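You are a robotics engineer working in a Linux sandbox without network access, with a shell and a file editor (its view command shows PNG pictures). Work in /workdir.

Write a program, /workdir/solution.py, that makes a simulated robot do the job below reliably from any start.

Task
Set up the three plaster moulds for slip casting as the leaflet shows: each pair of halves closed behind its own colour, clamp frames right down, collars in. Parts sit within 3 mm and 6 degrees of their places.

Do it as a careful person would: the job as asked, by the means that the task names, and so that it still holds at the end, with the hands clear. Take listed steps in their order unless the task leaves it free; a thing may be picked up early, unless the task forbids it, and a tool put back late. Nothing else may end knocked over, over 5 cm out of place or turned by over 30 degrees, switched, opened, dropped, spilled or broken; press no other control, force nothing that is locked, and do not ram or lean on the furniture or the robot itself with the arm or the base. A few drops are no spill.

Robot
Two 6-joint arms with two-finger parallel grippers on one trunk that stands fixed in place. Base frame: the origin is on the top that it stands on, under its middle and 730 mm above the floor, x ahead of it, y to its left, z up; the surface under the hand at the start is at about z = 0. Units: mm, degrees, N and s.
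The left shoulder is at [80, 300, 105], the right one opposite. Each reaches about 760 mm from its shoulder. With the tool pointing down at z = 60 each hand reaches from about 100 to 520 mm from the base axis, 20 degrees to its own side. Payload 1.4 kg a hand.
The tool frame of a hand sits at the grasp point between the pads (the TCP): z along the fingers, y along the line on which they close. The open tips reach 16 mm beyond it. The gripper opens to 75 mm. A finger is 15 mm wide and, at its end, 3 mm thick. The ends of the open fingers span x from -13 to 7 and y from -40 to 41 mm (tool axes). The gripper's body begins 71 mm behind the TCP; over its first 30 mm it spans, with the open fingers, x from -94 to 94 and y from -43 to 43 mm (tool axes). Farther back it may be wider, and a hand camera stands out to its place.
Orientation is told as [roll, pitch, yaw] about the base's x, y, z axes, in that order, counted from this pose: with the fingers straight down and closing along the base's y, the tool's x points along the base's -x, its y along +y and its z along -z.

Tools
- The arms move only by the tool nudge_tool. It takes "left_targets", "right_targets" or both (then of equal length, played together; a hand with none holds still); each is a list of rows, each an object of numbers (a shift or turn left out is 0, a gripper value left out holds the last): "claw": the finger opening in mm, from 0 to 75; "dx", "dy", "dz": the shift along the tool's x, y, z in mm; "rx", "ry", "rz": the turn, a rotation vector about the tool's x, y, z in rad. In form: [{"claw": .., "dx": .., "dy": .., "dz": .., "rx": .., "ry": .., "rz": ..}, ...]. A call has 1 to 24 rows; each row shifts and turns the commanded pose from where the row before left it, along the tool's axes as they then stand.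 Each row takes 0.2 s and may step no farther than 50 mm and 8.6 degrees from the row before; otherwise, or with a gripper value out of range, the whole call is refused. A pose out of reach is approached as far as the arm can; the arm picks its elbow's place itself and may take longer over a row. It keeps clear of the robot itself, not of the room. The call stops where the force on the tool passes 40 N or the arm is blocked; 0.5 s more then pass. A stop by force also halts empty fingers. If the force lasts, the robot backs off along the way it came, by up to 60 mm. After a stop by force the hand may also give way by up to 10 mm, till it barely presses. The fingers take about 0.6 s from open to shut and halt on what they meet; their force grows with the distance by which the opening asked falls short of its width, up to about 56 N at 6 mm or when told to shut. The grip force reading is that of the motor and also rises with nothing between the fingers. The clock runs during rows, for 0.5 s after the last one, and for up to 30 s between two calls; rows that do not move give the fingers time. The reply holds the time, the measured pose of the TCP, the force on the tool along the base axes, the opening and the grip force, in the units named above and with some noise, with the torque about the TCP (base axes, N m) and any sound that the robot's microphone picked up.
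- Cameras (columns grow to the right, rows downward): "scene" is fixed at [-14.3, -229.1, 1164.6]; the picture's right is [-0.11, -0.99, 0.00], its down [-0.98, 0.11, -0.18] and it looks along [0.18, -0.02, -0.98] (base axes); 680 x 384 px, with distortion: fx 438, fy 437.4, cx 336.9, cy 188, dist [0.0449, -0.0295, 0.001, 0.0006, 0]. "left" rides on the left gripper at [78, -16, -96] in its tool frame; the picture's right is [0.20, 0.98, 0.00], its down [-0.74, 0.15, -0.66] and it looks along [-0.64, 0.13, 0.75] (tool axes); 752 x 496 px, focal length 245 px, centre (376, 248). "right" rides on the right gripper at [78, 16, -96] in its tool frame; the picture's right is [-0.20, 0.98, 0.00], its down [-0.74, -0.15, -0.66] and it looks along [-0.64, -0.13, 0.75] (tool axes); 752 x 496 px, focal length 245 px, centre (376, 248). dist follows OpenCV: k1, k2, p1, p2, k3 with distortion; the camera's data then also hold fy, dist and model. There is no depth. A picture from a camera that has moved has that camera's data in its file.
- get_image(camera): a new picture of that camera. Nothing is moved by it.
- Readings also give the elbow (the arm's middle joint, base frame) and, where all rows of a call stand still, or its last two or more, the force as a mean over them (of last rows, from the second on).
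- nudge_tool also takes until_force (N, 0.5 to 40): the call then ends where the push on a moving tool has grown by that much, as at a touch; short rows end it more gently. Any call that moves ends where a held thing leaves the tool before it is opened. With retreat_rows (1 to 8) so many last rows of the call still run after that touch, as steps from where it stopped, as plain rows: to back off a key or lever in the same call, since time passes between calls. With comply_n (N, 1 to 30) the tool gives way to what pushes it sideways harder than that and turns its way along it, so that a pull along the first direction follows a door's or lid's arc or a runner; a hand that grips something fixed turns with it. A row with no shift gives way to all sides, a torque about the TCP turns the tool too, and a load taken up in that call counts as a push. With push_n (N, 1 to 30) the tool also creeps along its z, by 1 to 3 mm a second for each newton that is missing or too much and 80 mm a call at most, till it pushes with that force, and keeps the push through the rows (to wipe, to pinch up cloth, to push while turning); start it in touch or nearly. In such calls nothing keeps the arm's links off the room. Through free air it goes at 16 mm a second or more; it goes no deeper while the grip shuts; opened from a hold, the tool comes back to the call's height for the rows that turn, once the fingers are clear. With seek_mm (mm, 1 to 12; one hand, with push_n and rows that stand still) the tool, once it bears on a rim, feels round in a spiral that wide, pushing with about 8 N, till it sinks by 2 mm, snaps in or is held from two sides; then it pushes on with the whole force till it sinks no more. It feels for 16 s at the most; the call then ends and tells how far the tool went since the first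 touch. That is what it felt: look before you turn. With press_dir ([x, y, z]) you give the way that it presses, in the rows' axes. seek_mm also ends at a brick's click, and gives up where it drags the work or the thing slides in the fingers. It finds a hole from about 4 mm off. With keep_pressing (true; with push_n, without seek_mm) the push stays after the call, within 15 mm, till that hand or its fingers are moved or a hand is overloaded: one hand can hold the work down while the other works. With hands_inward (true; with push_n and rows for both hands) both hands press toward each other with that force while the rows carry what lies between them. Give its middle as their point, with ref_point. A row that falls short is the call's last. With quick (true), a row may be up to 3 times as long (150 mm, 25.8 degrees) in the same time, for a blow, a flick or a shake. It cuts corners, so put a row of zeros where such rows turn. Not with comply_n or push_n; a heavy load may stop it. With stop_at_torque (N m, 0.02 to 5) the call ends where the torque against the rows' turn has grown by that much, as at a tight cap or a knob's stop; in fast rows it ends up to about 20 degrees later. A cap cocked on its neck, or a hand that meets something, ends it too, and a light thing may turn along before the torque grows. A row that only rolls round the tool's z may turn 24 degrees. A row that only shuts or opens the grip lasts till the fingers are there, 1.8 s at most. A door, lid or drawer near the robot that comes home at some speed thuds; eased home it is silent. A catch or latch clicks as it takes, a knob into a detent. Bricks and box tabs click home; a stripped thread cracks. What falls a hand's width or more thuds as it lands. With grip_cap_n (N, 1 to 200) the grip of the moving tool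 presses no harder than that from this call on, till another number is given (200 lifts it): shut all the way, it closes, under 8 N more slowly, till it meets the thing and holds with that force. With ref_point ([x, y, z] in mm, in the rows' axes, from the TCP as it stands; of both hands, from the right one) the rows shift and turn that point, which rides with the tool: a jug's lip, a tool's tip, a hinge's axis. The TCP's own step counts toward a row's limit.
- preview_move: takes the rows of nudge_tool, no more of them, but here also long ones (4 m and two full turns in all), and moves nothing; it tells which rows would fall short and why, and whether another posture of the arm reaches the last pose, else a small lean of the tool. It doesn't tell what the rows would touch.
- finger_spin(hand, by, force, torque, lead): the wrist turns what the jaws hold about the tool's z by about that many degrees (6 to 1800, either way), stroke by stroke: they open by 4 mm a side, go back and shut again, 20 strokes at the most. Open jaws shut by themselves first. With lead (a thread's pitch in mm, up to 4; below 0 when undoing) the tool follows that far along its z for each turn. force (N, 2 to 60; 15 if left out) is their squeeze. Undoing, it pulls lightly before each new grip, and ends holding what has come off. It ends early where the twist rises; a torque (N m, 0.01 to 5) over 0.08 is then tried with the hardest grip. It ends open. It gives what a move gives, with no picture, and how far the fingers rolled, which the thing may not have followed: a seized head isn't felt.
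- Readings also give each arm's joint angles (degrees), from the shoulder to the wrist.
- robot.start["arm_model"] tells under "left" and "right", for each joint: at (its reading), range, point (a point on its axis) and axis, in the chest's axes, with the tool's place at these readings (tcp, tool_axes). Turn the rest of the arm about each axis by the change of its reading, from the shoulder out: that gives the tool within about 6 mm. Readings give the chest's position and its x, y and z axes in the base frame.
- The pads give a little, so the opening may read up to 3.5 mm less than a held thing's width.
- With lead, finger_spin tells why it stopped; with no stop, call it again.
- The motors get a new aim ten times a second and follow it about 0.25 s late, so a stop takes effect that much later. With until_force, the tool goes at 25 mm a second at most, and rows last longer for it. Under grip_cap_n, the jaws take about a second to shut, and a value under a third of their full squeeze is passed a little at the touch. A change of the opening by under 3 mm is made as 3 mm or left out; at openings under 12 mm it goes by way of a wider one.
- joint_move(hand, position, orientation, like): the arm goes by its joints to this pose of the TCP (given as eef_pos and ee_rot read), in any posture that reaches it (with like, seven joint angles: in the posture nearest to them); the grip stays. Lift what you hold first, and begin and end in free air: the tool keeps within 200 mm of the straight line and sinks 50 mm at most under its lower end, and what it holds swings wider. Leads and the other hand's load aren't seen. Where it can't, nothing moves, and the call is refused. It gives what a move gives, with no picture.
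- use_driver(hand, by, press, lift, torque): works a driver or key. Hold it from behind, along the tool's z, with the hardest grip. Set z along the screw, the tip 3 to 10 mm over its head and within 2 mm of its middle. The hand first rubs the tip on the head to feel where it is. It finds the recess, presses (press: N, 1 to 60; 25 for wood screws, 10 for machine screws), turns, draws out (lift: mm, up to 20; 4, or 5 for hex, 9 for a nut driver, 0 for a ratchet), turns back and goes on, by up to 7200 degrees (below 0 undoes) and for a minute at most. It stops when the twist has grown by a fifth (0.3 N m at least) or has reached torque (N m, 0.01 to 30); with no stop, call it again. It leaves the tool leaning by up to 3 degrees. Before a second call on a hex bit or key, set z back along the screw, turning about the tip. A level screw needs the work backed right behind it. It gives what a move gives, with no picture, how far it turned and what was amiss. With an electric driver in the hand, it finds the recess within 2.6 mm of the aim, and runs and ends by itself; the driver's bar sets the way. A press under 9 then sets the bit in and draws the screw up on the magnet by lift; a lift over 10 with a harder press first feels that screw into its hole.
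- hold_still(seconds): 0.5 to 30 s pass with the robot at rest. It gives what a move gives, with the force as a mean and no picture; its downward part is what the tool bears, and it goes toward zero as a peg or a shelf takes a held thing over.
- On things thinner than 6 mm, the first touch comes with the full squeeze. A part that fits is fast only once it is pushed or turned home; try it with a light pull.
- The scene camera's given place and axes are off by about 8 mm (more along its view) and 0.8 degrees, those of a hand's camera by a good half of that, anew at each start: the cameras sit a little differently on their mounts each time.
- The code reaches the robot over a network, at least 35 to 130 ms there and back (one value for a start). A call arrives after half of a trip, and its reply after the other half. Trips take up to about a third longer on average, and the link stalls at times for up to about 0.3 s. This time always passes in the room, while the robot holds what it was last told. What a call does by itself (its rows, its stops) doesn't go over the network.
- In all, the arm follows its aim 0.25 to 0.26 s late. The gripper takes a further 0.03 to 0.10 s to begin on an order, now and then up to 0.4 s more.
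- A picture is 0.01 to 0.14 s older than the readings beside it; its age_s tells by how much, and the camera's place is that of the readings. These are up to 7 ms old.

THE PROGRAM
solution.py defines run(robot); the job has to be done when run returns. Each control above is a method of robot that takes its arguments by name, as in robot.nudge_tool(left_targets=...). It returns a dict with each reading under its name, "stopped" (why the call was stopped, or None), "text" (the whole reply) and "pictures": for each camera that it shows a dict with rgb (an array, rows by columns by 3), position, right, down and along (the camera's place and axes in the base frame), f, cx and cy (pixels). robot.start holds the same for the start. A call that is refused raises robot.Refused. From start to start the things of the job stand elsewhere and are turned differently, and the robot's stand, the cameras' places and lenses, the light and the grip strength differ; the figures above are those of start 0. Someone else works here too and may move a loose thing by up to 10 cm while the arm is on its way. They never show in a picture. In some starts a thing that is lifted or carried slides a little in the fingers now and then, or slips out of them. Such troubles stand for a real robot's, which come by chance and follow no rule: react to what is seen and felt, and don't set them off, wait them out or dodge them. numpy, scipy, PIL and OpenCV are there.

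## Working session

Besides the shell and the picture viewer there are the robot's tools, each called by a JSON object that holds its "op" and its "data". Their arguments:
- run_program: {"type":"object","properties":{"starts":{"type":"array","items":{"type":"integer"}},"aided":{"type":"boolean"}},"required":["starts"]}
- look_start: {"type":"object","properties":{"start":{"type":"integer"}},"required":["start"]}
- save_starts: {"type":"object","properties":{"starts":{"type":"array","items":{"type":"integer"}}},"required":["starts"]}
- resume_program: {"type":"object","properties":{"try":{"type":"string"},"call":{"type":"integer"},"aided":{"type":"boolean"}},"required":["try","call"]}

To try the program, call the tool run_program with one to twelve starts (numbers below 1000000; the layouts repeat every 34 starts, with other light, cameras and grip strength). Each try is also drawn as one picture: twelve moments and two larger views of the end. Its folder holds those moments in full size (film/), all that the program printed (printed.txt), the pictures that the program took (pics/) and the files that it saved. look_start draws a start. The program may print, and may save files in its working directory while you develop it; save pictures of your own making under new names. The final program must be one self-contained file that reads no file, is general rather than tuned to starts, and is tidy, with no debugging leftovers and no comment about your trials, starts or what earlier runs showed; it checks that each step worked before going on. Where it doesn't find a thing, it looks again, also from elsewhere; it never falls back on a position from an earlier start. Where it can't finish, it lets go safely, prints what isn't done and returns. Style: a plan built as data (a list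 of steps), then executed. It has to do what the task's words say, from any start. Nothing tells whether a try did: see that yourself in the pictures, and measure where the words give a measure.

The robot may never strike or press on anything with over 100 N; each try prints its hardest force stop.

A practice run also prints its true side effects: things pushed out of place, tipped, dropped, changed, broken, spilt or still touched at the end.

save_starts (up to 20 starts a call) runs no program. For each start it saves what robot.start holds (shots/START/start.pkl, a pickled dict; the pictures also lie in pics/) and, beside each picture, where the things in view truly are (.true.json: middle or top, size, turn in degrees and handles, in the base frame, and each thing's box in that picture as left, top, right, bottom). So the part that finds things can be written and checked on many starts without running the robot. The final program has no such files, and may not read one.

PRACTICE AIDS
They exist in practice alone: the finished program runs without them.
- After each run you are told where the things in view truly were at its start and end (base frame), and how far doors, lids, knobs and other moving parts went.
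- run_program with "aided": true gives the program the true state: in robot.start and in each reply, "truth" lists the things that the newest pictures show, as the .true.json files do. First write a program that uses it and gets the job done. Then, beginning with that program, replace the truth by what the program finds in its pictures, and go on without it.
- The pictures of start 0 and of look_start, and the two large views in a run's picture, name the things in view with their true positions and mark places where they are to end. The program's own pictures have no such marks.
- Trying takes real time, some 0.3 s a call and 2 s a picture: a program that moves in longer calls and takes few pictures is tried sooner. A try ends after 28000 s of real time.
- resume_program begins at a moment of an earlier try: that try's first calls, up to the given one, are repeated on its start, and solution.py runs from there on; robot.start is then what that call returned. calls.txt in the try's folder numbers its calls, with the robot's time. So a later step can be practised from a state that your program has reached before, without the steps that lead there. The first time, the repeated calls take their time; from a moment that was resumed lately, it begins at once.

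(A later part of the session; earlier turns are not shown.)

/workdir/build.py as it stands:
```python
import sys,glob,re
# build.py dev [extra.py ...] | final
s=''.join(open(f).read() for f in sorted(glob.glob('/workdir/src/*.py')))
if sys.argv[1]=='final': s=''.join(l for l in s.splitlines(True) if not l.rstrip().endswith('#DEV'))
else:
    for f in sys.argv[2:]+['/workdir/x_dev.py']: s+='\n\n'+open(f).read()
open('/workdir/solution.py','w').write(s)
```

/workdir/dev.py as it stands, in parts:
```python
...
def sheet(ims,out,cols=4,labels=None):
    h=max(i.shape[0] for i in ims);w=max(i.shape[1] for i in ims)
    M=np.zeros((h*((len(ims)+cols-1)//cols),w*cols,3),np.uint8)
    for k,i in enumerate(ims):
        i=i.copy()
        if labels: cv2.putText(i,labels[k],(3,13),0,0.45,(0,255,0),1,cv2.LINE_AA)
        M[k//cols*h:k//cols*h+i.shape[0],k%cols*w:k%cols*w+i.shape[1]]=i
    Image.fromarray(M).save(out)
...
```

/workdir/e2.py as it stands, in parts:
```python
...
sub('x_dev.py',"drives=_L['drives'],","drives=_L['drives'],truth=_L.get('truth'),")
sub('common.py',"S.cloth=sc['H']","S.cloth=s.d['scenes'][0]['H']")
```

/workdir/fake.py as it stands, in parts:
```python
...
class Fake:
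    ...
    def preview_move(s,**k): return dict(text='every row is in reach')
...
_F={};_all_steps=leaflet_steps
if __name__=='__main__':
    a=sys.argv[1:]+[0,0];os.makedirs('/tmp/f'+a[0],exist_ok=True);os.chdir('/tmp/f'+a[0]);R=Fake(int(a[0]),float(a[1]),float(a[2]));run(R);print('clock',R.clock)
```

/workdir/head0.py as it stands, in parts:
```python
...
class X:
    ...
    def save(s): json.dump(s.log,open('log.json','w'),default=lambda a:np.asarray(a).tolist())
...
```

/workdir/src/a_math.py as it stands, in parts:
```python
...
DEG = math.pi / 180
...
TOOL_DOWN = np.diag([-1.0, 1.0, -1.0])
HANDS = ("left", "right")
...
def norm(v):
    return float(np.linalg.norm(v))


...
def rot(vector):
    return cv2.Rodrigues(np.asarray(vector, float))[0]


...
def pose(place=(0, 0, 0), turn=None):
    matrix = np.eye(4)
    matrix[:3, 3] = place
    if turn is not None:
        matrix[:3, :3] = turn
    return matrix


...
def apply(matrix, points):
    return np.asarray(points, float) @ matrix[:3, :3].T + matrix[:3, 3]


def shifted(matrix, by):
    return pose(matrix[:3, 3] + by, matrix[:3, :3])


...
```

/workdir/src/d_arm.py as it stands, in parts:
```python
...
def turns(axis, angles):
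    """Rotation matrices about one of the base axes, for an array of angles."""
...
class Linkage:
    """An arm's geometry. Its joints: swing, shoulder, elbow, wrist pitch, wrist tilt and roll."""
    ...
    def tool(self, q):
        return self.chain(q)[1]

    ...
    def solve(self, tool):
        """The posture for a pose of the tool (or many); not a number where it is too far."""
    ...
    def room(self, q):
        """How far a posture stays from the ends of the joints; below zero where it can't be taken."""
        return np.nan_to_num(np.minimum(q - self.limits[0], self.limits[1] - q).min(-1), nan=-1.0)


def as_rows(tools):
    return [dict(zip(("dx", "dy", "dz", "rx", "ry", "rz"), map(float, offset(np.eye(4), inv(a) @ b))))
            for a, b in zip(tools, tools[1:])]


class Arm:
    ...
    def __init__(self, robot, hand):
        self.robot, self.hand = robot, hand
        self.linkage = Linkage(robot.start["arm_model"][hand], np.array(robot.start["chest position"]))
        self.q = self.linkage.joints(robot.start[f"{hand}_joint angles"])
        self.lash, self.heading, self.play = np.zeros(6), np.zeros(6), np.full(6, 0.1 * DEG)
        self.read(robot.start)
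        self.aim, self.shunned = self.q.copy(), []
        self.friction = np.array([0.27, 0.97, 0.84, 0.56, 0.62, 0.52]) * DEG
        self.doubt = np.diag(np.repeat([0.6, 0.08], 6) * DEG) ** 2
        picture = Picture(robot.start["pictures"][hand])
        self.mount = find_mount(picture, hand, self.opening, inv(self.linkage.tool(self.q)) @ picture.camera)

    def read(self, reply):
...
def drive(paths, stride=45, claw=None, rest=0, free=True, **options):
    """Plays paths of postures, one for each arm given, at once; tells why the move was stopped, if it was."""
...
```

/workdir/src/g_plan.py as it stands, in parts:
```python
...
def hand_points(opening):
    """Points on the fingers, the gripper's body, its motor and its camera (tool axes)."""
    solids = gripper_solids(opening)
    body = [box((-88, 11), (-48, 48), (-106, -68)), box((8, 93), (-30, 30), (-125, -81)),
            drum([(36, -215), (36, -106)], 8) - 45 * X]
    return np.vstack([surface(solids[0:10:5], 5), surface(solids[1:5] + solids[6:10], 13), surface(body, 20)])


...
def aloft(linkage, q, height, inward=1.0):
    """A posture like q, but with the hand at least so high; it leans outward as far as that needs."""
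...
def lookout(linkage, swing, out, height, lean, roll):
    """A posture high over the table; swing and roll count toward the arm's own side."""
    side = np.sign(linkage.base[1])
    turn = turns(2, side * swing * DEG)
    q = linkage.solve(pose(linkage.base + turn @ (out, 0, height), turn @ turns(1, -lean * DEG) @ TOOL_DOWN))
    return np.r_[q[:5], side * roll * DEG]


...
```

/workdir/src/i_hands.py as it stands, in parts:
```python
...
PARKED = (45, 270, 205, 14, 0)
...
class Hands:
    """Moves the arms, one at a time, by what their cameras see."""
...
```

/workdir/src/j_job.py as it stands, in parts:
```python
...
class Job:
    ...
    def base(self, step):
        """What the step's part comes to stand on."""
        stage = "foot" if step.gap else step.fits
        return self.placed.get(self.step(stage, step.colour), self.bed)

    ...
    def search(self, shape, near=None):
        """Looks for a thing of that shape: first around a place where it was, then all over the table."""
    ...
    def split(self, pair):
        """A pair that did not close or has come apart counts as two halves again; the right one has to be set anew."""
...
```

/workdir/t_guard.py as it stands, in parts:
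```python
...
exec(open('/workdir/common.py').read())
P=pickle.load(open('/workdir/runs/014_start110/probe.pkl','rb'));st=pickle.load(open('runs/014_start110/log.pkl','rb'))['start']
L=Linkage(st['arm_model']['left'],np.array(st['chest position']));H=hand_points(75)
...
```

```bash
cd /workdir && cat > x_probe.py <<'EOF'
import pickle,re
def run(robot):
    H=Hands(robot);rng=np.random.default_rng(int(abs(robot.start['left_eef_pos'][0])*1000));out=[]
    drive({a:[lookout(a.linkage,*PARKED)] for a in H.arms},rest=2)
    while len(out)<1300:
        a=H.arms[rng.integers(2)];L=a.linkage;kind=rng.choice(3,p=[.6,.3,.1])
        c=[L.base,np.zeros(3),L.base*(1,-1,1)][kind];az=rng.uniform(-2.2,2.2);r=rng.uniform(50,170)
        p=c+(r*math.cos(az),r*math.sin(az),rng.uniform(2,25))
        R=rot(turns(2,rng.uniform(0,7))@X*rng.uniform(0,55)*DEG)@turns(2,rng.uniform(0,7))@TOOL_DOWN
        hs=np.linspace(120,0,13);qs=L.solve(np.array([pose(p+h*Z,R) for h in hs]));ok=L.room(qs)>2*DEG
        if not ok[-1]: continue
        first=0 if ok.all() else np.flatnonzero(~ok).max()+1
        if first>7 or np.abs(np.diff(qs[first:],axis=0)).max()>.3: continue
        qs=qs[first:];top=aloft(L,qs[0],200);n=24-len(qs)
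        path=np.vstack([np.linspace(a.aim,top,n-3),np.linspace(top,qs[0],5)[1:],qs[1:]])
        rows=as_rows(L.tool(path));claw=float(rng.choice([45,57,71,75]));rows[0]['claw']=claw
        try: t=robot.preview_move(**{a.hand+'_targets':rows})['text']
        except Exception as e: t='EXC '+str(e)
        out.append(dict(hand=a.hand,kind=kind,path=path,n=len(qs),claw=claw,text=t))
    pickle.dump(dict(out=out,start={k:v for k,v in robot.start.items() if k!='pictures'}),open('probe.pkl','wb'))
EOF
python build.py dev x_probe.py
```

```text
(no output)
```

{"op": "run_program", "data": {"starts": [34,52,38], "aided": true}}

```text
start 34: the program ran to its end; ended at 71 s after 1301 calls; force stops 0; side effects: none; picture: runs/019_start34/film.png
truly, at the start (base frame, mm): casting bed middle [108.0, -158.0, 17.0], turned 169.0 degrees; mould foot middle [104.0, -34.0, 17.0], turned 43.0 degrees; short mould half middle [196.0, -37.0, 32.0], turned -105.0 degrees; short mould half middle [285.0, -539.0, 32.0], turned -91.0 degrees; clamp frame middle [184.0, -578.0, 17.0], turned -91.0 degrees; pouring collar middle [385.0, -131.0, 22.0], turned 4.0 degrees; mould foot middle [170.0, -659.0, 18.0], turned 78.0 degrees; tall mould half middle [192.0, -464.0, 44.0], turned -72.0 degrees; tall mould half middle [260.0, 139.0, 44.0], turned 10.0 degrees; clamp frame middle [386.0, -492.0, 17.0], turned -91.0 degrees; pouring collar middle [394.0, 23.0, 22.0], turned -91.0 degrees; mould foot middle [178.0, 159.0, 19.0], turned 15.0 degrees; medium mould half middle [308.0, -645.0, 38.0], turned 33.0 degrees; medium mould half middle [294.0, 43.0, 38.0], turned -91.0 degrees; clamp frame middle [384.0, -587.0, 17.0], turned -91.0 degrees; pouring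 collar middle [377.0, 111.0, 22.0], turned -68.0 degrees
truly, at the end (base frame, mm): casting bed middle [108.0, -158.0, 17.0], turned 169.0 degrees; mould foot middle [104.0, -34.0, 17.0], turned 43.0 degrees; short mould half middle [196.0, -37.0, 32.0], turned -105.0 degrees; short mould half middle [285.0, -539.0, 32.0], turned -91.0 degrees; clamp frame middle [184.0, -578.0, 17.0], turned -91.0 degrees; pouring collar middle [385.0, -131.0, 22.0], turned 4.0 degrees; mould foot middle [170.0, -659.0, 18.0], turned 78.0 degrees; tall mould half middle [192.0, -464.0, 44.0], turned -72.0 degrees; tall mould half middle [260.0, 139.0, 44.0], turned 10.0 degrees; clamp frame middle [386.0, -492.0, 17.0], turned -91.0 degrees; pouring collar middle [394.0, 23.0, 22.0], turned -91.0 degrees; mould foot middle [178.0, 159.0, 19.0], turned 15.0 degrees; medium mould half middle [308.0, -645.0, 38.0], turned 33.0 degrees; medium mould half middle [294.0, 43.0, 38.0], turned -91.0 degrees; clamp frame middle [384.0, -587.0, 17.0], turned -91.0 degrees; pouring collar middle [377.0, 111.0, 22.0], turned -68.0 degrees

start 52: the program ran to its end; ended at 115 s after 1301 calls; force stops 0; side effects: none; picture: runs/019_start52/film.png
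truly, at the start (base frame, mm): casting bed middle [296.0, 171.0, 18.0], turned -180.0 degrees; mould foot middle [157.0, 337.0, 16.0], turned 72.0 degrees; short mould half middle [228.0, 426.0, 32.0], turned 95.0 degrees; short mould half middle [164.0, -154.0, 28.0], turned 44.0 degrees; clamp frame middle [255.0, -130.0, 17.0], turned -90.0 degrees; pouring collar middle [455.0, 400.0, 22.0], turned -90.0 degrees; mould foot middle [251.0, -3.0, 21.0], turned 22.0 degrees; tall mould half middle [130.0, 24.0, 35.0], turned -16.0 degrees; tall mould half middle [315.0, 561.0, 44.0], turned -67.0 degrees; clamp frame middle [455.0, -40.0, 17.0], turned -90.0 degrees; pouring collar middle [453.0, 529.0, 22.0], turned -101.0 degrees; mould foot middle [224.0, 560.0, 21.0], turned 75.0 degrees; medium mould half middle [304.0, -255.0, 29.0], turned 1.0 degrees; medium mould half middle [351.0, 460.0, 38.0], turned -87.0 degrees; clamp frame middle [464.0, -118.0, 17.0], turned 167.0 degrees; pouring collar middle [442.0, 593.0, 22.0], turned -74.0 degrees
truly, at the end (base frame, mm): casting bed middle [296.0, 171.0, 18.0], turned -180.0 degrees; mould foot middle [157.0, 337.0, 16.0], turned 72.0 degrees; short mould half middle [228.0, 426.0, 32.0], turned 95.0 degrees; short mould half middle [164.0, -154.0, 28.0], turned 44.0 degrees; clamp frame middle [255.0, -130.0, 17.0], turned -90.0 degrees; pouring collar middle [455.0, 400.0, 22.0], turned -90.0 degrees; mould foot middle [251.0, -3.0, 21.0], turned 22.0 degrees; tall mould half middle [130.0, 24.0, 35.0], turned -16.0 degrees; tall mould half middle [315.0, 561.0, 44.0], turned -67.0 degrees; clamp frame middle [455.0, -40.0, 17.0], turned -90.0 degrees; pouring collar middle [453.0, 529.0, 22.0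], turned -101.0 degrees; mould foot middle [224.0, 560.0, 21.0], turned 75.0 degrees; medium mould half middle [304.0, -255.0, 29.0], turned 1.0 degrees; medium mould half middle [351.0, 460.0, 38.0], turned -87.0 degrees; pouring collar middle [442.0, 593.0, 22.0], turned -74.0 degrees; rust red t-shirt middle [306.0, -400.0, 43.0], its own corners (two of the hem, then the upper outer ends) [[213.0, -405.0, 3.0], [318.0, -379.0, 2.0], [226.0, -526.0, 12.0], [238.0, -338.0, 1.0]], the middle of its top edge [417.0, -430.0, 5.0], 12% lying open

start 38: the program ran to its end; ended at 137 s after 1301 calls; force stops 0; side effects: none; picture: runs/019_start38/film.png
truly, at the start (base frame, mm): casting bed middle [287.0, 85.0, 18.0], turned -173.0 degrees; mould foot middle [183.0, 330.0, 19.0], turned -136.0 degrees; short mould half middle [133.0, 201.0, 23.0], turned -133.0 degrees; short mould half middle [75.0, -99.0, 23.0], turned -101.0 degrees; clamp frame middle [255.0, -230.0, 17.0], turned -90.0 degrees; pouring collar middle [466.0, 231.0, 22.0], turned 145.0 degrees; mould foot middle [165.0, -262.0, 17.0], turned -106.0 degrees; tall mould half middle [293.0, -369.0, 35.0], turned -79.0 degrees; tall mould half middle [351.0, 496.0, 44.0], turned -36.0 degrees; clamp frame middle [455.0, -140.0, 17.0], turned -90.0 degrees; pouring collar middle [455.0, 375.0, 22.0], turned -90.0 degrees; mould foot middle [180.0, 480.0, 19.0], turned -62.0 degrees; medium mould half middle [412.0, -358.0, 29.0], turned -97.0 degrees; medium mould half middle [301.0, 357.0, 38.0], turned 6.0 degrees; clamp frame middle [455.0, -235.0, 17.0], turned -90.0 degrees; pouring collar middle [447.0, 459.0, 22.0], turned 103.0 degrees
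truly, at the end (base frame, mm): casting bed middle [287.0, 85.0, 18.0], turned -173.0 degrees; mould foot middle [183.0, 330.0, 19.0], turned -136.0 degrees; short mould half middle [133.0, 201.0, 23.0], turned -133.0 degrees; short mould half middle [75.0, -99.0, 23.0], turned -101.0 degrees; clamp frame middle [255.0, -230.0, 17.0], turned -90.0 degrees; pouring collar middle [466.0, 231.0, 22.0], turned 145.0 degrees; mould foot middle [165.0, -262.0, 17.0], turned -106.0 degrees; tall mould half middle [293.0, -369.0, 35.0], turned -79.0 degrees; tall mould half middle [351.0, 496.0, 44.0], turned -36.0 degrees; clamp frame middle [455.0, -140.0, 17.0], turned -90.0 degrees; pouring collar middle [455.0, 375.0, 22.0], turned -90.0 degrees; mould foot middle [180.0, 480.0, 19.0], turned -62.0 degrees; medium mould half middle [412.0, -358.0, 29.0], turned -97.0 degrees; medium mould half middle [301.0, 357.0, 38.0], turned 6.0 degrees; pouring collar middle [447.0, 459.0, 22.0], turned 103.0 degrees; rust red t-shirt middle [307.0, -497.0, 44.0], its own corners (two of the hem, then the upper outer ends) [[213.0, -505.0, 3.0], [317.0, -479.0, 2.0], [226.0, -626.0, 12.0], [238.0, -438.0, 1.0]], the middle of its top edge [417.0, -529.0, 5.0], 12% lying open
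```

```bash
cd /workdir && cat > t_probe.py <<'EOF'
exec(open('common.py').read());import re,collections
D=[];cnt=collections.Counter()
for r in sorted(glob.glob('runs/019*')):
    d=pickle.load(open(r+'/probe.pkl','rb'));st=d['start'];Ls={h:Linkage(st['arm_model'][h],np.array(st['chest position'])) for h in HANDS}
    for o in d['out']:
        m=re.search(r'short: row ([\d, ]+) \(row (\d+): ([^;]*); short by ([\d.]+) mm and ([\d.]+)',o['text']);L=Ls[o['hand']]
        rows=[int(x) for x in m[1].split(',')] if m else []
        why=re.sub(r'\d','N',m[3]) if m else o['text'][:40];N=len(o['path'])-1
        desc_=bool(m) and rows[0]>N-o['n']+1
        cnt[o['kind'],why,desc_]+=1
        D.append(dict(o,L=L,rows=rows,why=why,desc=desc_,short=float(m[4]) if m else 0,sdeg=float(m[5]) if m else 0,N=N))
if __name__=='__main__' and 'QUIET' not in globals():
    for k in sorted(cnt): print(k,cnt[k])
    for o in [o for o in D if o['desc'] and 'body' in o['why']][:8]: print(o['N'],o['n'],o['text'][:260])
EOF
python t_probe.py
```

```text
(0, 'every row is in reach', False) 322
(0, 'joint N at its end (N is at the shoulder)', False) 1536
(0, 'joint N, N at its end (N is at the shoulder)', False) 1
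(0, "the arm would meet the robot's body", False) 116
(0, "the arm would meet the robot's body", True) 676
(1, 'EXC NaN is not a number from -1500 to 15', False) 1
(1, 'every row is in reach', False) 379
(1, 'joint N at its end (N is at the shoulder)', False) 28
(1, 'the arm would meet the other arm', True) 1
(1, "the arm would meet the robot's body", False) 369
(1, "the arm would meet the robot's body", True) 378
(2, 'every row is in reach', False) 24
(2, 'the arm would meet the other arm', False) 28
(2, 'the arm would meet the other arm', True) 3
(2, "the arm would meet the robot's body", False) 3
(2, "the arm would meet the robot's body", True) 35
23 13 left hand would fall short: row 17, 18, 19, 20, 21, 22, 23 (row 17: the arm would meet the robot's body; short by 5.0 mm and 0.0 degrees; no clear posture reaches the last pose from here)
23 13 left hand would fall short: row 20, 21, 22, 23 (row 20: the arm would meet the robot's body; short by 4.0 mm and 0.0 degrees; no clear posture reaches the last pose from here)
23 13 left hand would fall short: row 18, 19, 20, 21, 22, 23 (row 18: the arm would meet the robot's body; short by 9.0 mm and 0.0 degrees; no clear posture reaches the last pose from here; it does with the tool turned by [-10.0, 26.0, 11.0] degrees about the base a
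23 13 left hand would fall short: row 20, 21, 22, 23 (row 20: the arm would meet the robot's body; short by 13.0 mm and 0.0 degrees; no clear posture reaches the last pose from here; it does with the tool turned by [-14.0, 5.0, 1.0] degrees about the base axes)
23 13 right hand would fall short: row 16, 17, 18, 19, 20, 21, 22, 23 (row 16: the arm would meet the robot's body; short by 8.0 mm and 0.0 degrees; no clear posture reaches the last pose from here; it does with the tool turned by [-23.0, -19.0, 4.0] degrees about t
23 13 right hand would fall short: row 18, 19, 20, 21, 22, 23 (row 18: the arm would meet the robot's body; short by 10.0 mm and 0.0 degrees; no clear posture reaches the last pose from here)
23 13 left hand would fall short: row 16, 17, 18, 19, 20, 21, 22, 23 (row 16: the arm would meet the robot's body; short by 9.0 mm and 0.0 degrees; no clear posture reaches the last pose from here)
23 13 right hand would fall short: row 19, 20, 21, 22, 23 (row 19: the arm would meet the robot's body; short by 7.0 mm and 0.0 degrees; no clear posture reaches the last pose from here; it does with the tool turned by [-10.0, 28.0, 3.0] degrees about the base axes)
```

```bash
cd /workdir && cat > t_p2.py <<'EOF'
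QUIET=1;exec(open('t_probe.py').read())
print(D[0]['L'].limits/DEG, D[0]['L'].shoulder, D[0]['L'].links, D[0]['L'].tip)
J=[o for o in D if o['why'].startswith('joint')]
print(collections.Counter(re.search(r'joint [\d, ]+',o['text'])[0] for o in J))
print('room of top',np.percentile([o['L'].room(o['path'][24-o['n']-4])/DEG for o in J],[5,25,50,75,95]))
for o in J[:5]: print(o['n'],o['text'][:200]);print((o['path'][[o['rows'][0]-1,o['rows'][0],24-o['n']-4]]/DEG).round())
EOF
python t_p2.py
```

```text
[[-173.  -88.    2.  -88.  -88. -118.]
 [ 148.  118.  175.   88.   88.  118.]] [ 20.   -0.  104.8] [array([ -0.  ,   0.  , 264.02]), array([-60.  ,  -0.  , 245.06]), array([-0.  ,  0.  , 73.92])] [ 44.11   0.   166.33]
Counter({'joint 4 ': 1560, 'joint 1 ': 4, 'joint 1, 4 ': 1})
room of top [-29.85 -25.48 -21.7  -17.48 -11.79]
6 right hand would fall short: row 4, 5, 6, 7, 8, 9, 10, 11, 12, 13, 14 (row 4: joint 4 at its end (1 is at the shoulder); short by 15.0 mm and 3.0 degrees; another posture of the arm reaches the last p
[[ -57.    0.   88.   88.   -4.  -14.]
 [ -61.    1.   88.   90.   -5.  -19.]
 [-101.   10.   89.  116.  -22.  -64.]]
6 right hand would fall short: row 4, 5, 6, 7, 8, 9, 10, 11, 12, 13, 14 (row 4: joint 4 at its end (1 is at the shoulder); short by 19.0 mm and 4.0 degrees; no clear posture reaches the last pose from h
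[[ -58.   -1.   91.   88.    1.   -7.]
 [ -62.   -1.   93.   90.    1.   -9.]
 [-104.    3.  107.  115.    2.  -30.]]
11 left hand would fall short: row 4, 5, 6, 7, 8, 9, 10, 11, 12, 13, 14, 15, 16, 17, 18, 19, 20, 21, 22, 23 (row 4: joint 4 at its end (1 is at the shoulder); short by 67.0 mm and 29.0 degrees; no clear 
[[ -19.  -12.   94.   88.   -1.   23.]
 [ -40.  -15.   97.   91.   -1.   30.]
 [-148.  -32.  110.  103.   -0.   66.]]
9 right hand would fall short: row 4, 5, 6, 7, 8, 9, 10, 11 (row 4: joint 4 at its end (1 is at the shoulder); short by 21.0 mm and 7.0 degrees; no clear posture reaches the last pose from here)
[[-36.  -7.  96.  88.   7.  -4.]
 [-33.  -8.  99.  91.   9.  -6.]
 [-11. -18. 120. 111.  23. -14.]]
9 right hand would fall short: row 4, 5, 6, 7, 8, 9, 10, 11, 12, 13, 14, 15, 16, 20, 21, 22, 23 (row 4: joint 4 at its end (1 is at the shoulder); short by 60.0 mm and 12.0 degrees; no clear posture rea
[[  4.  -3.  91.  88.   7.  12.]
 [ 21.  -3.  93.  91.   8.  17.]
 [136.  -6. 102. 111.  21.  47.]]
```

```bash
cd /workdir && cat > t_p3.py <<'EOF'
QUIET=1;exec(open('t_probe.py').read())
import matplotlib
EOF
python t_p3.py 2>&1 | tail -1; cat > t_p3.py <<'EOF'
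QUIET=1;exec(open('t_probe.py').read())
B=[];OK=[]
for o in D:
    N,n=o['N'],o['n'];first=N-n+1
    if first in o['rows'] or 'EXC' in o['why'] or 'other' in o['why']: continue
    f=[r for r in o['rows'] if r>first]
    last=(f[0]-1) if f else N
    for k in range(first,last+1): OK.append((o,o['path'][k]))
    if f and o['desc']:
        T=o['L'].tool(o['path'][f[0]]);T=shifted(T,min(o['short'],10)*Z);B.append((o,o['L'].solve(T),o['short']))
def near(o,q):
    L=o['L'];T=L.tool(q);P0=hand_points(o['claw']);P=apply(T,P0)-L.base
    cyl=np.hypot(np.maximum(np.hypot(P[:,0],P[:,1])-46,0),np.maximum(P[:,2]-130,0))
    pl=np.linalg.norm(np.maximum(np.abs(P)-(38,102,5),0),axis=1)
    return cyl.min(),pl.min(),P0[cyl.argmin()],P[cyl.argmin()],P0[pl.argmin()],P[pl.argmin()]
if __name__=='__main__' and 'Q2' not in globals():
    print(len(B),len(OK),np.percentile([b[2] for b in B],[5,25,50,75,95]))
    R=[near(o,q) for o,q,s in B if o['kind']==0]
    im=np.full((700,1400,3),255,np.uint8)
    for o,q in OK[::3]:
        if o['kind']==0: r=near(o,q);cv2.circle(im,(int(r[0]*6)+20,680-int(r[1]*6)),1,(0,170,0),-1)
    for r in R: cv2.circle(im,(int(r[0]*6)+20,680-int(r[1]*6)),2,(255,0,0),-1)
    for v in range(0,110,10): cv2.putText(im,str(v),(v*6+14,697),0,.4,(0,0,0));cv2.putText(im,str(v),(0,684-v*6),0,.4,(0,0,0))
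    for o,q,s in B:
        if o['kind']==0:
            T=o['L'].tool(q);p=apply(T,(0,0,16))-o['L'].base;cv2.circle(im,(int(1050+p[1]*2*np.sign(o['L'].base[1])),int(480-p[0]*2)),3,tuple(int(c) for c in cv2.applyColorMap(np.uint8([[np.clip(p[2]*2,0,255)]]),cv2.COLORMAP_JET)[0,0][::-1]),-1)
    cv2.rectangle(im,(1050-204,480-76),(1050+204,480+76),(0,0,0));cv2.circle(im,(1050,480),92,(0,0,0))
    Image.fromarray(im).save('v/a.png')
EOF
python t_p3.py
```

```text
ModuleNotFoundError: No module named 'matplotlib'
1089 21939 [ 4.  5.  8. 11. 13.]
```

View /workdir/v/a.png

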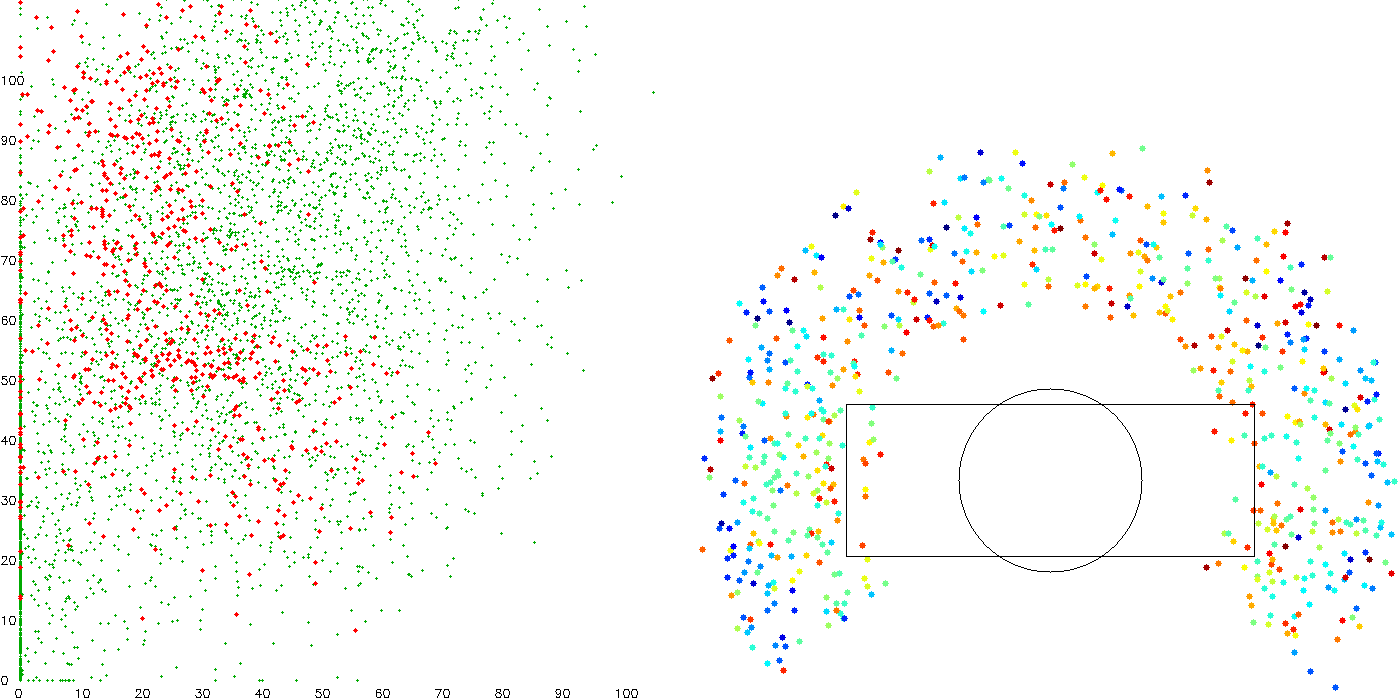

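```bash
cd /workdir && cat > t_p4.py <<'EOF'
Q2=1;exec(open('t_p3.py').read())
from scipy.optimize import least_squares
b0=[(o,q) for o,q,s in B if o['kind']==0 and np.isfinite(q).all()]
T=np.array([pose(-o['L'].base)@o['L'].tool(q) for o,q in b0]);C=np.array([o['claw'] for o,q in b0]);side=np.array([np.sign(o['L'].base[1]) for o,q in b0])
def sd(P,p): 
    d=np.abs(P-(p[3],0,0))-p[:3];return np.linalg.norm(np.maximum(d,0),axis=-1)+np.minimum(d.max(-1),0)
PS=[apply(t,hand_points(c)[::2]) for t,c in zip(T,C)]
r=least_squares(lambda p:[sd(P,p).min()-p[4] for P in PS],[38,102,60,0,10],loss='soft_l1',f_scale=3);print('points',r.x,np.percentile(r.fun,[5,25,50,75,95]))
rng=np.random.default_rng(0)
for K in (2,3,4,6):
  best=None
  for tr in range(8):
    def f(p):
        S=p[4:].reshape(-1,4);P=np.einsum('nij,kj->nki',T[:,:3,:3],S[:,:3])+T[:,None,:3,3];return (sd(P,p)-S[:,3]).min(1)
    x=np.r_[38,102,50,0,np.column_stack([rng.uniform(-60,30,K),rng.uniform(-30,30,K),rng.uniform(-120,10,K),np.full(K,45)]).ravel()]
    r=least_squares(lambda p:np.r_[f(p),(p[0]-38)*.3,(p[7::4]-45)*.05],x,loss='soft_l1',f_scale=3,max_nfev=60)
    if best is None or r.cost<best.cost: best=r
  print(K,best.x[:4],np.percentile(best.fun[:len(T)],[5,25,50,75,95]));print(best.x[4:].reshape(-1,4))
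EOF
OMP_NUM_THREADS=1 python t_p4.py
```

```text
points [ 3321.4   3355.14  3358.01    18.58 -3258.83] [-21.93  -9.03  -0.18   8.25  25.19]
2 [-50.69 -42.4   27.24  -1.  ] [-19.03  -6.75  -0.04   6.43  16.06]
[[-22.77  -0.88 -47.18 218.24]
 [ 98.44   0.45 -62.1  146.3 ]]
3 [-29.77 -23.39  37.94  -2.1 ] [-20.22  -6.14   0.18   5.55  15.62]
[[-54.33  -1.35 -54.03 186.24]
 [101.17   1.57 -56.11 113.6 ]
 [-15.69  -0.46 -49.91 188.48]]
4 [-41.62 -33.79  36.01  -1.28] [-16.91  -6.5    0.12   5.85  15.34]
[[  134.16   -71.85   -29.7     84.51]
 [  -24.      -0.88   -47.54   204.12]
 [ 3916.54  8553.24 -1503.68    45.  ]
 [  110.7     15.86   -40.87   111.41]]
6 [-23.21 -13.73  47.56  -1.82] [-15.14  -5.     0.08   5.33  18.46]
[[ 97.41  -4.04 -50.2  100.23]
 [-72.02  27.44 -44.88 141.49]
 [ 12.66 -66.36 -39.13 111.49]
 [-61.29 -28.48 -42.31 144.15]
 [ -6.65  -2.08  35.52 132.16]
 [ -0.52  37.52 -39.97 137.18]]
```

```bash
cd /workdir && cat > t_p5.py <<'EOF'
Q2=1;exec(open('t_p3.py').read())
ok=[(o,q) for o,q in OK if o['kind']==0]+[(o,q) for o,q,s in B if o['kind']==0 and np.isfinite(q).all()]
ims=[]
T=np.array([pose(-o['L'].base)@o['L'].tool(q) for o,q in ok]);side=np.array([np.sign(o['L'].base[1]) for o,q in ok])
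parts={'TCP':np.zeros((1,3)),'x-45 z-60':np.array([[-45,0,-60.]]),'x-45 z-120':np.array([[-45,0,-120.]]),'cam':np.array([[78,0,-96.]])}
for view in (0,1):
  for name,P0 in parts.items():
    im=np.full((380,380,3),255,np.uint8);P=T[:,:3,:3]@P0[0]+T[:,:3,3]
    for p,s in zip(P,side):
        if view==0: cv2.circle(im,(int(np.hypot(p[0],p[1])*1.7),int(370-p[2]*1.7)),1,(0,0,0) if abs(p[1])<abs(p[0]) else (255,0,0),-1)
        elif p[2]<np.percentile(P[::50,2],35): cv2.circle(im,(int(190+p[1]*s*.9),int(220-p[0]*.9)),1,(0,0,0),-1)
    for v in range(0,220,50):
        if view==0: cv2.putText(im,str(v),(int(v*1.7),378),0,.35,(0,0,255));cv2.putText(im,str(v),(0,int(370-v*1.7)),0,.35,(0,0,255))
        else: cv2.circle(im,(190,220),int(v*.9),(150,150,255))
    ims.append(im)
sheet(ims,'v/a.png',4,list(parts)*2)
EOF
OMP_NUM_THREADS=1 python t_p5.py
```

```text
(no output)
```

View /workdir/v/a.png

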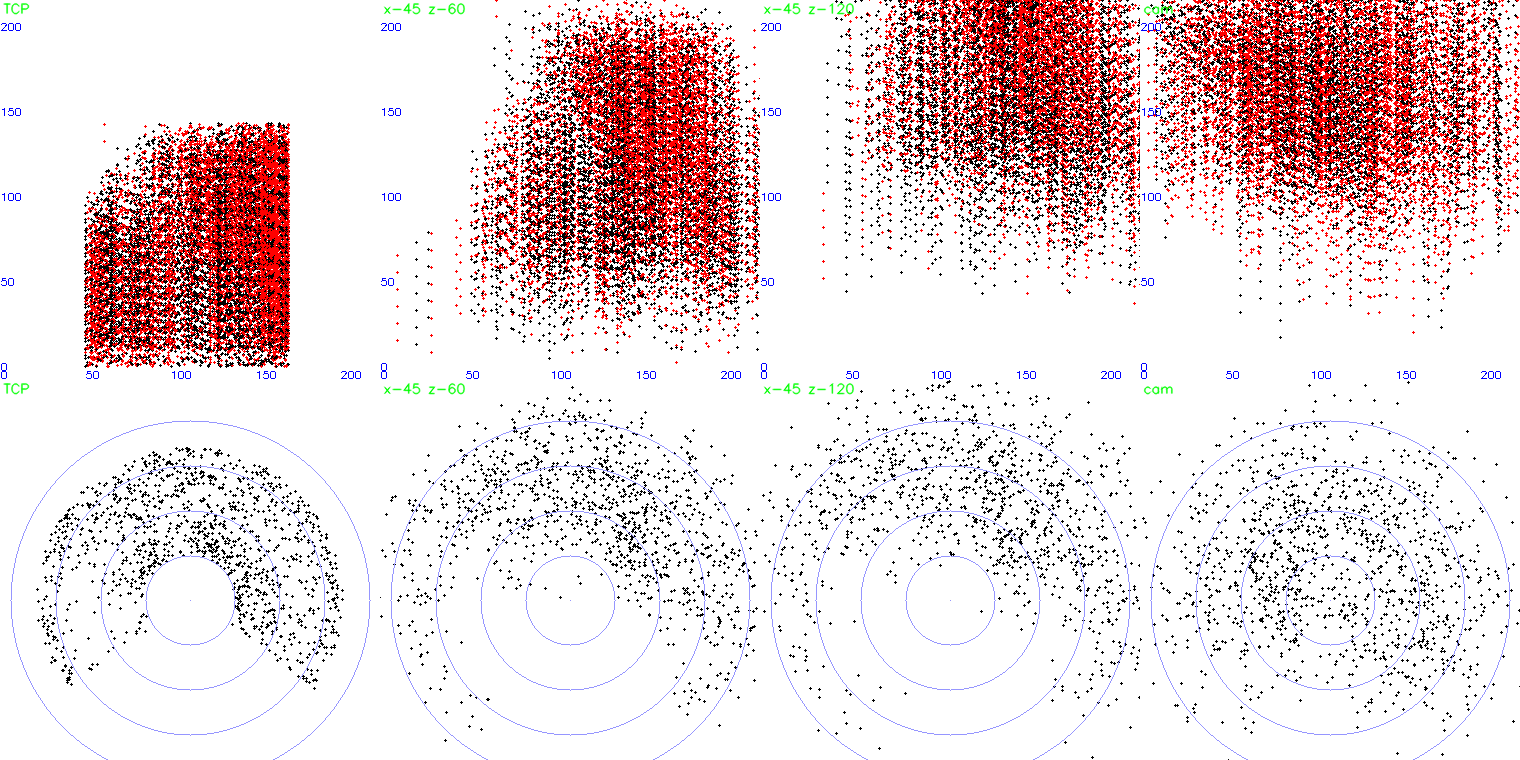

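```bash
cd /workdir && sed -i "s/if first in o\['rows'\] or/if (o['rows'] and not o['desc']) or/" t_p3.py && OMP_NUM_THREADS=1 python t_p5.py && python - <<'EOF'
QUIET=1;exec(open('/workdir/t_probe.py').read())
for o in [o for o in D if o['why'].startswith('joint') and o['N'] not in o['rows']][:4]: print(o['N'],o['text'])
EOF
```

```text
23 right hand would fall short: row 4, 5, 6, 7, 8, 9, 10, 11, 12, 13, 14 (row 4: joint 4 at its end (1 is at the shoulder); short by 15.0 mm and 3.0 degrees; another posture of the arm reaches the last pose)
23 right hand would fall short: row 4, 5, 6, 7, 8, 9, 10, 11, 12, 13, 14 (row 4: joint 4 at its end (1 is at the shoulder); short by 19.0 mm and 4.0 degrees; no clear posture reaches the last pose from here)
23 right hand would fall short: row 4, 5, 6, 7, 8, 9, 10, 11 (row 4: joint 4 at its end (1 is at the shoulder); short by 21.0 mm and 7.0 degrees; no clear posture reaches the last pose from here)
23 right hand would fall short: row 4, 5, 6, 7, 8, 9, 10, 11, 12, 13, 14, 15, 16 (row 4: joint 4 at its end (1 is at the shoulder); short by 15.0 mm and 9.0 degrees; another posture of the arm reaches the last pose)
```

View /workdir/v/a.png

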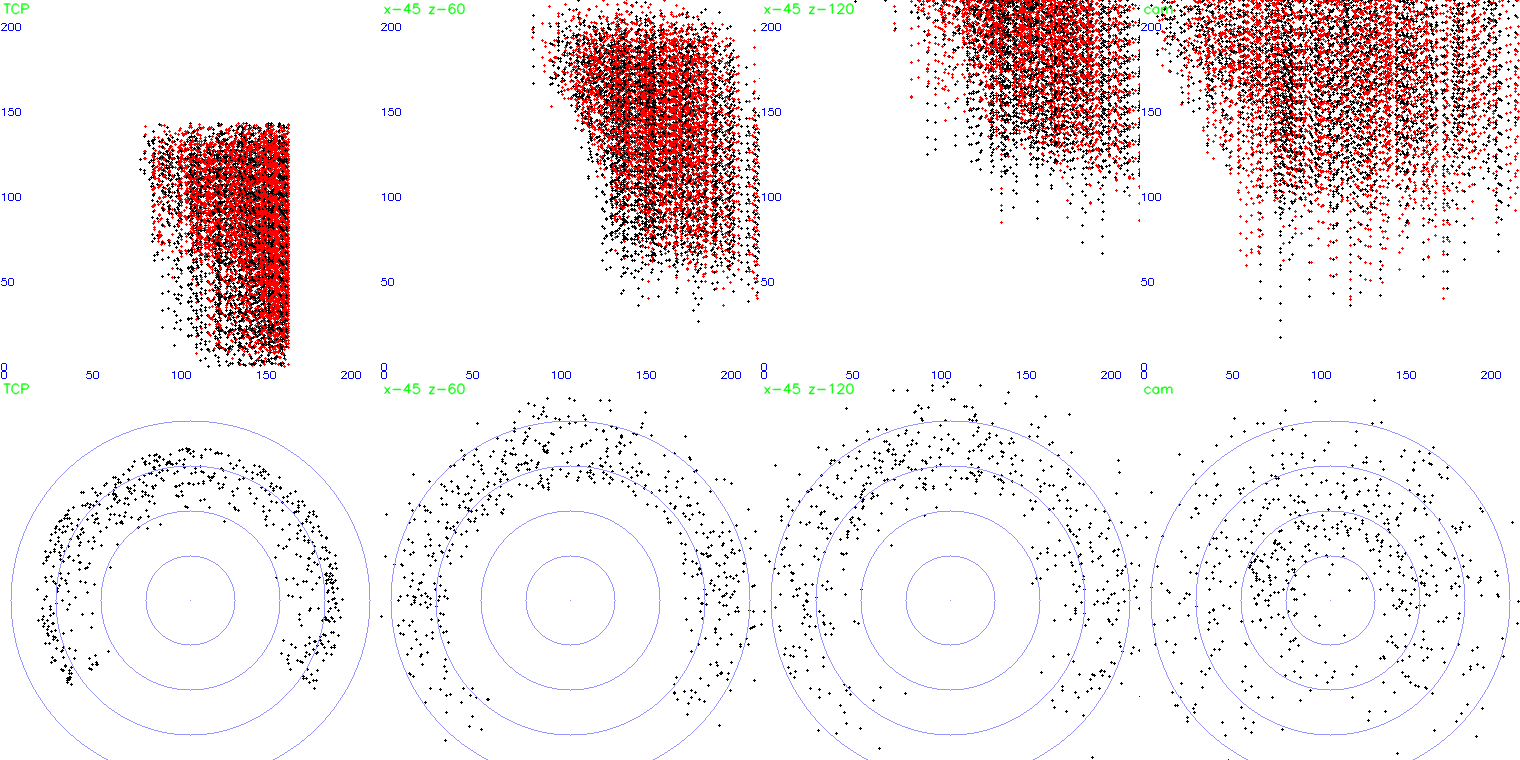

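```bash
cd /workdir && cat > t_p6.py <<'EOF'
Q2=1;exec(open('t_p3.py').read())
from scipy.optimize import least_squares
import sys
KIND=int(sys.argv[1]);S=[]
for o in D:
    if o['kind']!=KIND or 'EXC' in o['why'] or 'other' in o['why']: continue
    if not o['rows']: S.append((o,o['path'][-1],1))
    elif o['desc']: S+=[(o,o['path'][o['rows'][0]-1],1),(o,o['path'][o['rows'][0]],-1)]
T=np.array([pose(-o['L'].base*(KIND==0))@o['L'].tool(q) for o,q,s in S]);y=np.array([s for o,q,s in S]);C=np.array([o['claw'] for o,q,s in S])
def sd(P,p): 
    d=np.abs(P-(p[3],0,0))-np.abs(p[:3]);return np.linalg.norm(np.maximum(d,0),axis=-1)+np.minimum(d.max(-1),0)
def dist(p,NB,T=T):
    c=p[5*NB:].reshape(-1,7);out=[]
    for k in c:
        P0=np.linspace(k[:3],k[3:6],9);P=np.einsum('nij,kj->nki',T[:,:3,:3],P0)+T[:,None,:3,3]
        for b in p[:5*NB].reshape(-1,5): out.append((sd(P,b)-b[4]).min(1)-k[6])
    return np.min(out,0)
rng=np.random.default_rng(0)
for NB,K in ((1,1),(2,1),(2,2),(2,3)):
  best=None
  for tr in range(6):
    x=np.r_[[30,30,60,0,20,36,100,10,0,20][:5*NB]+rng.normal(0,8,5*NB),np.concatenate([np.r_[(-45,0,-110)+rng.normal(0,25,3),(-10,0,-10)+rng.normal(0,20,3),50] for k in range(K)])]
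    r=least_squares(lambda p:np.r_[np.maximum(0,1-y*dist(p,NB)),(p-x)*.01],x,loss='soft_l1',f_scale=3,max_nfev=50)
    if best is None or r.cost<best.cost: best=r
  e=y*dist(best.x,NB);print(NB,K,'cost %.0f'%best.cost,'wrong',(e<0).mean().round(3),np.percentile(e,[0,1,5,10]));print(best.x[:5*NB].reshape(-1,5),'\n',best.x[5*NB:].reshape(-1,7),flush=True)
EOF
export OMP_NUM_THREADS=1; (python t_p6.py 1 > /tmp/p1 &); python t_p6.py 0; sleep 5; cat /tmp/p1
```

```text
1 1 cost 14343 wrong 0.358 [-40.21 -29.2  -18.79 -12.38]
[[ 0.   11.99 67.29 -2.52 49.99]] 
 [[-52.79  -0.88 -54.5   -6.7   -1.11 -55.82  85.28]]
2 1 cost 12354 wrong 0.339 [-42.85 -30.02 -17.53 -10.36]
[[ 15.75  12.55  86.96  -2.93  62.33]
 [ 27.81 110.71  84.63  -1.18  -9.65]] 
 [[-63.52  -0.61 -61.03  -7.49  -0.12 -51.88  52.87]]
2 2 cost 9063 wrong 0.333 [-58.58 -22.47 -12.38  -7.7 ]
[[ 19.21  19.89 104.8    1.75  22.92]
 [ 14.2   83.38 -58.83  -2.11   1.  ]] 
 [[-223.23   -2.21 -161.8   -19.13    0.18  -48.49   78.31]
 [   6.36  -65.41   10.63  110.57    0.89  -69.91    2.81]]
2 3 cost 8259 wrong 0.321 [-31.59 -22.78 -11.84  -6.87]
[[  8.7    6.09 102.79  -0.35  42.68]
 [ 41.99 128.29  59.98  -5.81 -33.55]] 
 [[-18.13 -20.75 -62.   -12.59   0.56 -11.24  57.19]
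 [-62.82   0.55 -74.49 -31.11   1.58 -68.77  78.21]
 [-44.85 -21.31 -96.51  77.79  -7.48 -79.27  23.99]]
1 1 cost 19461 wrong 0.355 [-84.67 -56.34 -34.07 -22.87]
[[  0.     9.91  62.36 -20.43  41.01]] 
 [[-33.4    2.41 -63.8  -16.01   1.65 -39.78  75.24]]
2 1 cost 14251 wrong 0.376 [-78.85 -51.39 -27.05 -14.35]
[[  3.73   0.02  85.97 -22.44  76.82]
 [ 80.73 210.97  90.59  44.47 -60.57]] 
 [[ -60.11    2.92 -139.38  -21.2     2.42  -40.49   30.93]]
2 2 cost 1896 wrong 0.425 [-19.84  -7.85  -3.51  -2.04]
[[ 38.68 231.53 204.6   29.5  -39.53]
 [-12.   196.56 156.19  78.44 -13.35]] 
 [[  33.68   86.91 -100.61   48.58  -80.71   65.97    2.55]
 [-125.44  -89.86 -177.01  -13.68   28.55   -5.91    3.43]]
2 3 cost 1562 wrong 0.403 [-30.95  -6.87  -2.21  -1.37]
[[   0.02  232.99  179.73   15.    -14.24]
 [  33.56  111.28 -123.2    59.51  -47.5 ]] 
 [[-103.63   54.41  -38.94    9.4    -2.87   45.78   15.68]
 [  50.93  -16.87  -69.74  -29.13  -37.16   -8.52   15.6 ]
 [ -83.56  -62.84  -63.61    1.18   65.3   -24.21   15.81]]
```

```bash
cd /workdir && cat > t_p7.py <<'EOF'
Q2=1;exec(open('t_p3.py').read())
from scipy.optimize import least_squares
S=[]
for o in D:
    if o['kind']!=0 or 'EXC' in o['why'] or 'other' in o['why']: continue
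    if not o['rows']: S.append((o,o['path'][-1],1))
    elif o['desc']: S+=[(o,o['path'][o['rows'][0]-1],1),(o,o['path'][o['rows'][0]],-1)]
T=np.array([pose(-o['L'].base)@o['L'].tool(q) for o,q,s in S]);y=np.array([s for o,q,s in S]);C=np.array([o['claw'] for o,q,s in S]);Q=np.array([q for o,q,s in S]);side=np.array([np.sign(o['L'].base[1]) for o,q,s in S])
ims=[]
for P0 in ((0,0,16),(-20,0,-20),(-45,0,-60),(-45,0,-100)):
  P=T[:,:3,:3]@np.array(P0,float)+T[:,:3,3];az=np.arctan2(P[:,1]*side,P[:,0])/DEG
  for lo,hi in ((0,35),(60,115)):
    im=np.full((380,380,3),255,np.uint8)
    for p,s,a in zip(P,y,az):
        if lo<abs(a)<hi: cv2.circle(im,(int((np.hypot(p[0],p[1])-50)*2),int(370-p[2]*1.6)),2,(0,170,0) if s>0 else (255,0,0),-1)
    for v in range(0,250,50): cv2.putText(im,str(v),((v-50)*2,378),0,.35,(0,0,255));cv2.putText(im,str(v),(0,int(370-v*1.6)),0,.35,(0,0,255))
    ims.append(im)
sheet(ims[0::2]+ims[1::2],'v/a.png',4,['tip','-20,-20','-45,-60','-45,-100']*2)
EOF
OMP_NUM_THREADS=1 python t_p7.py
```

```text
(no output)
```

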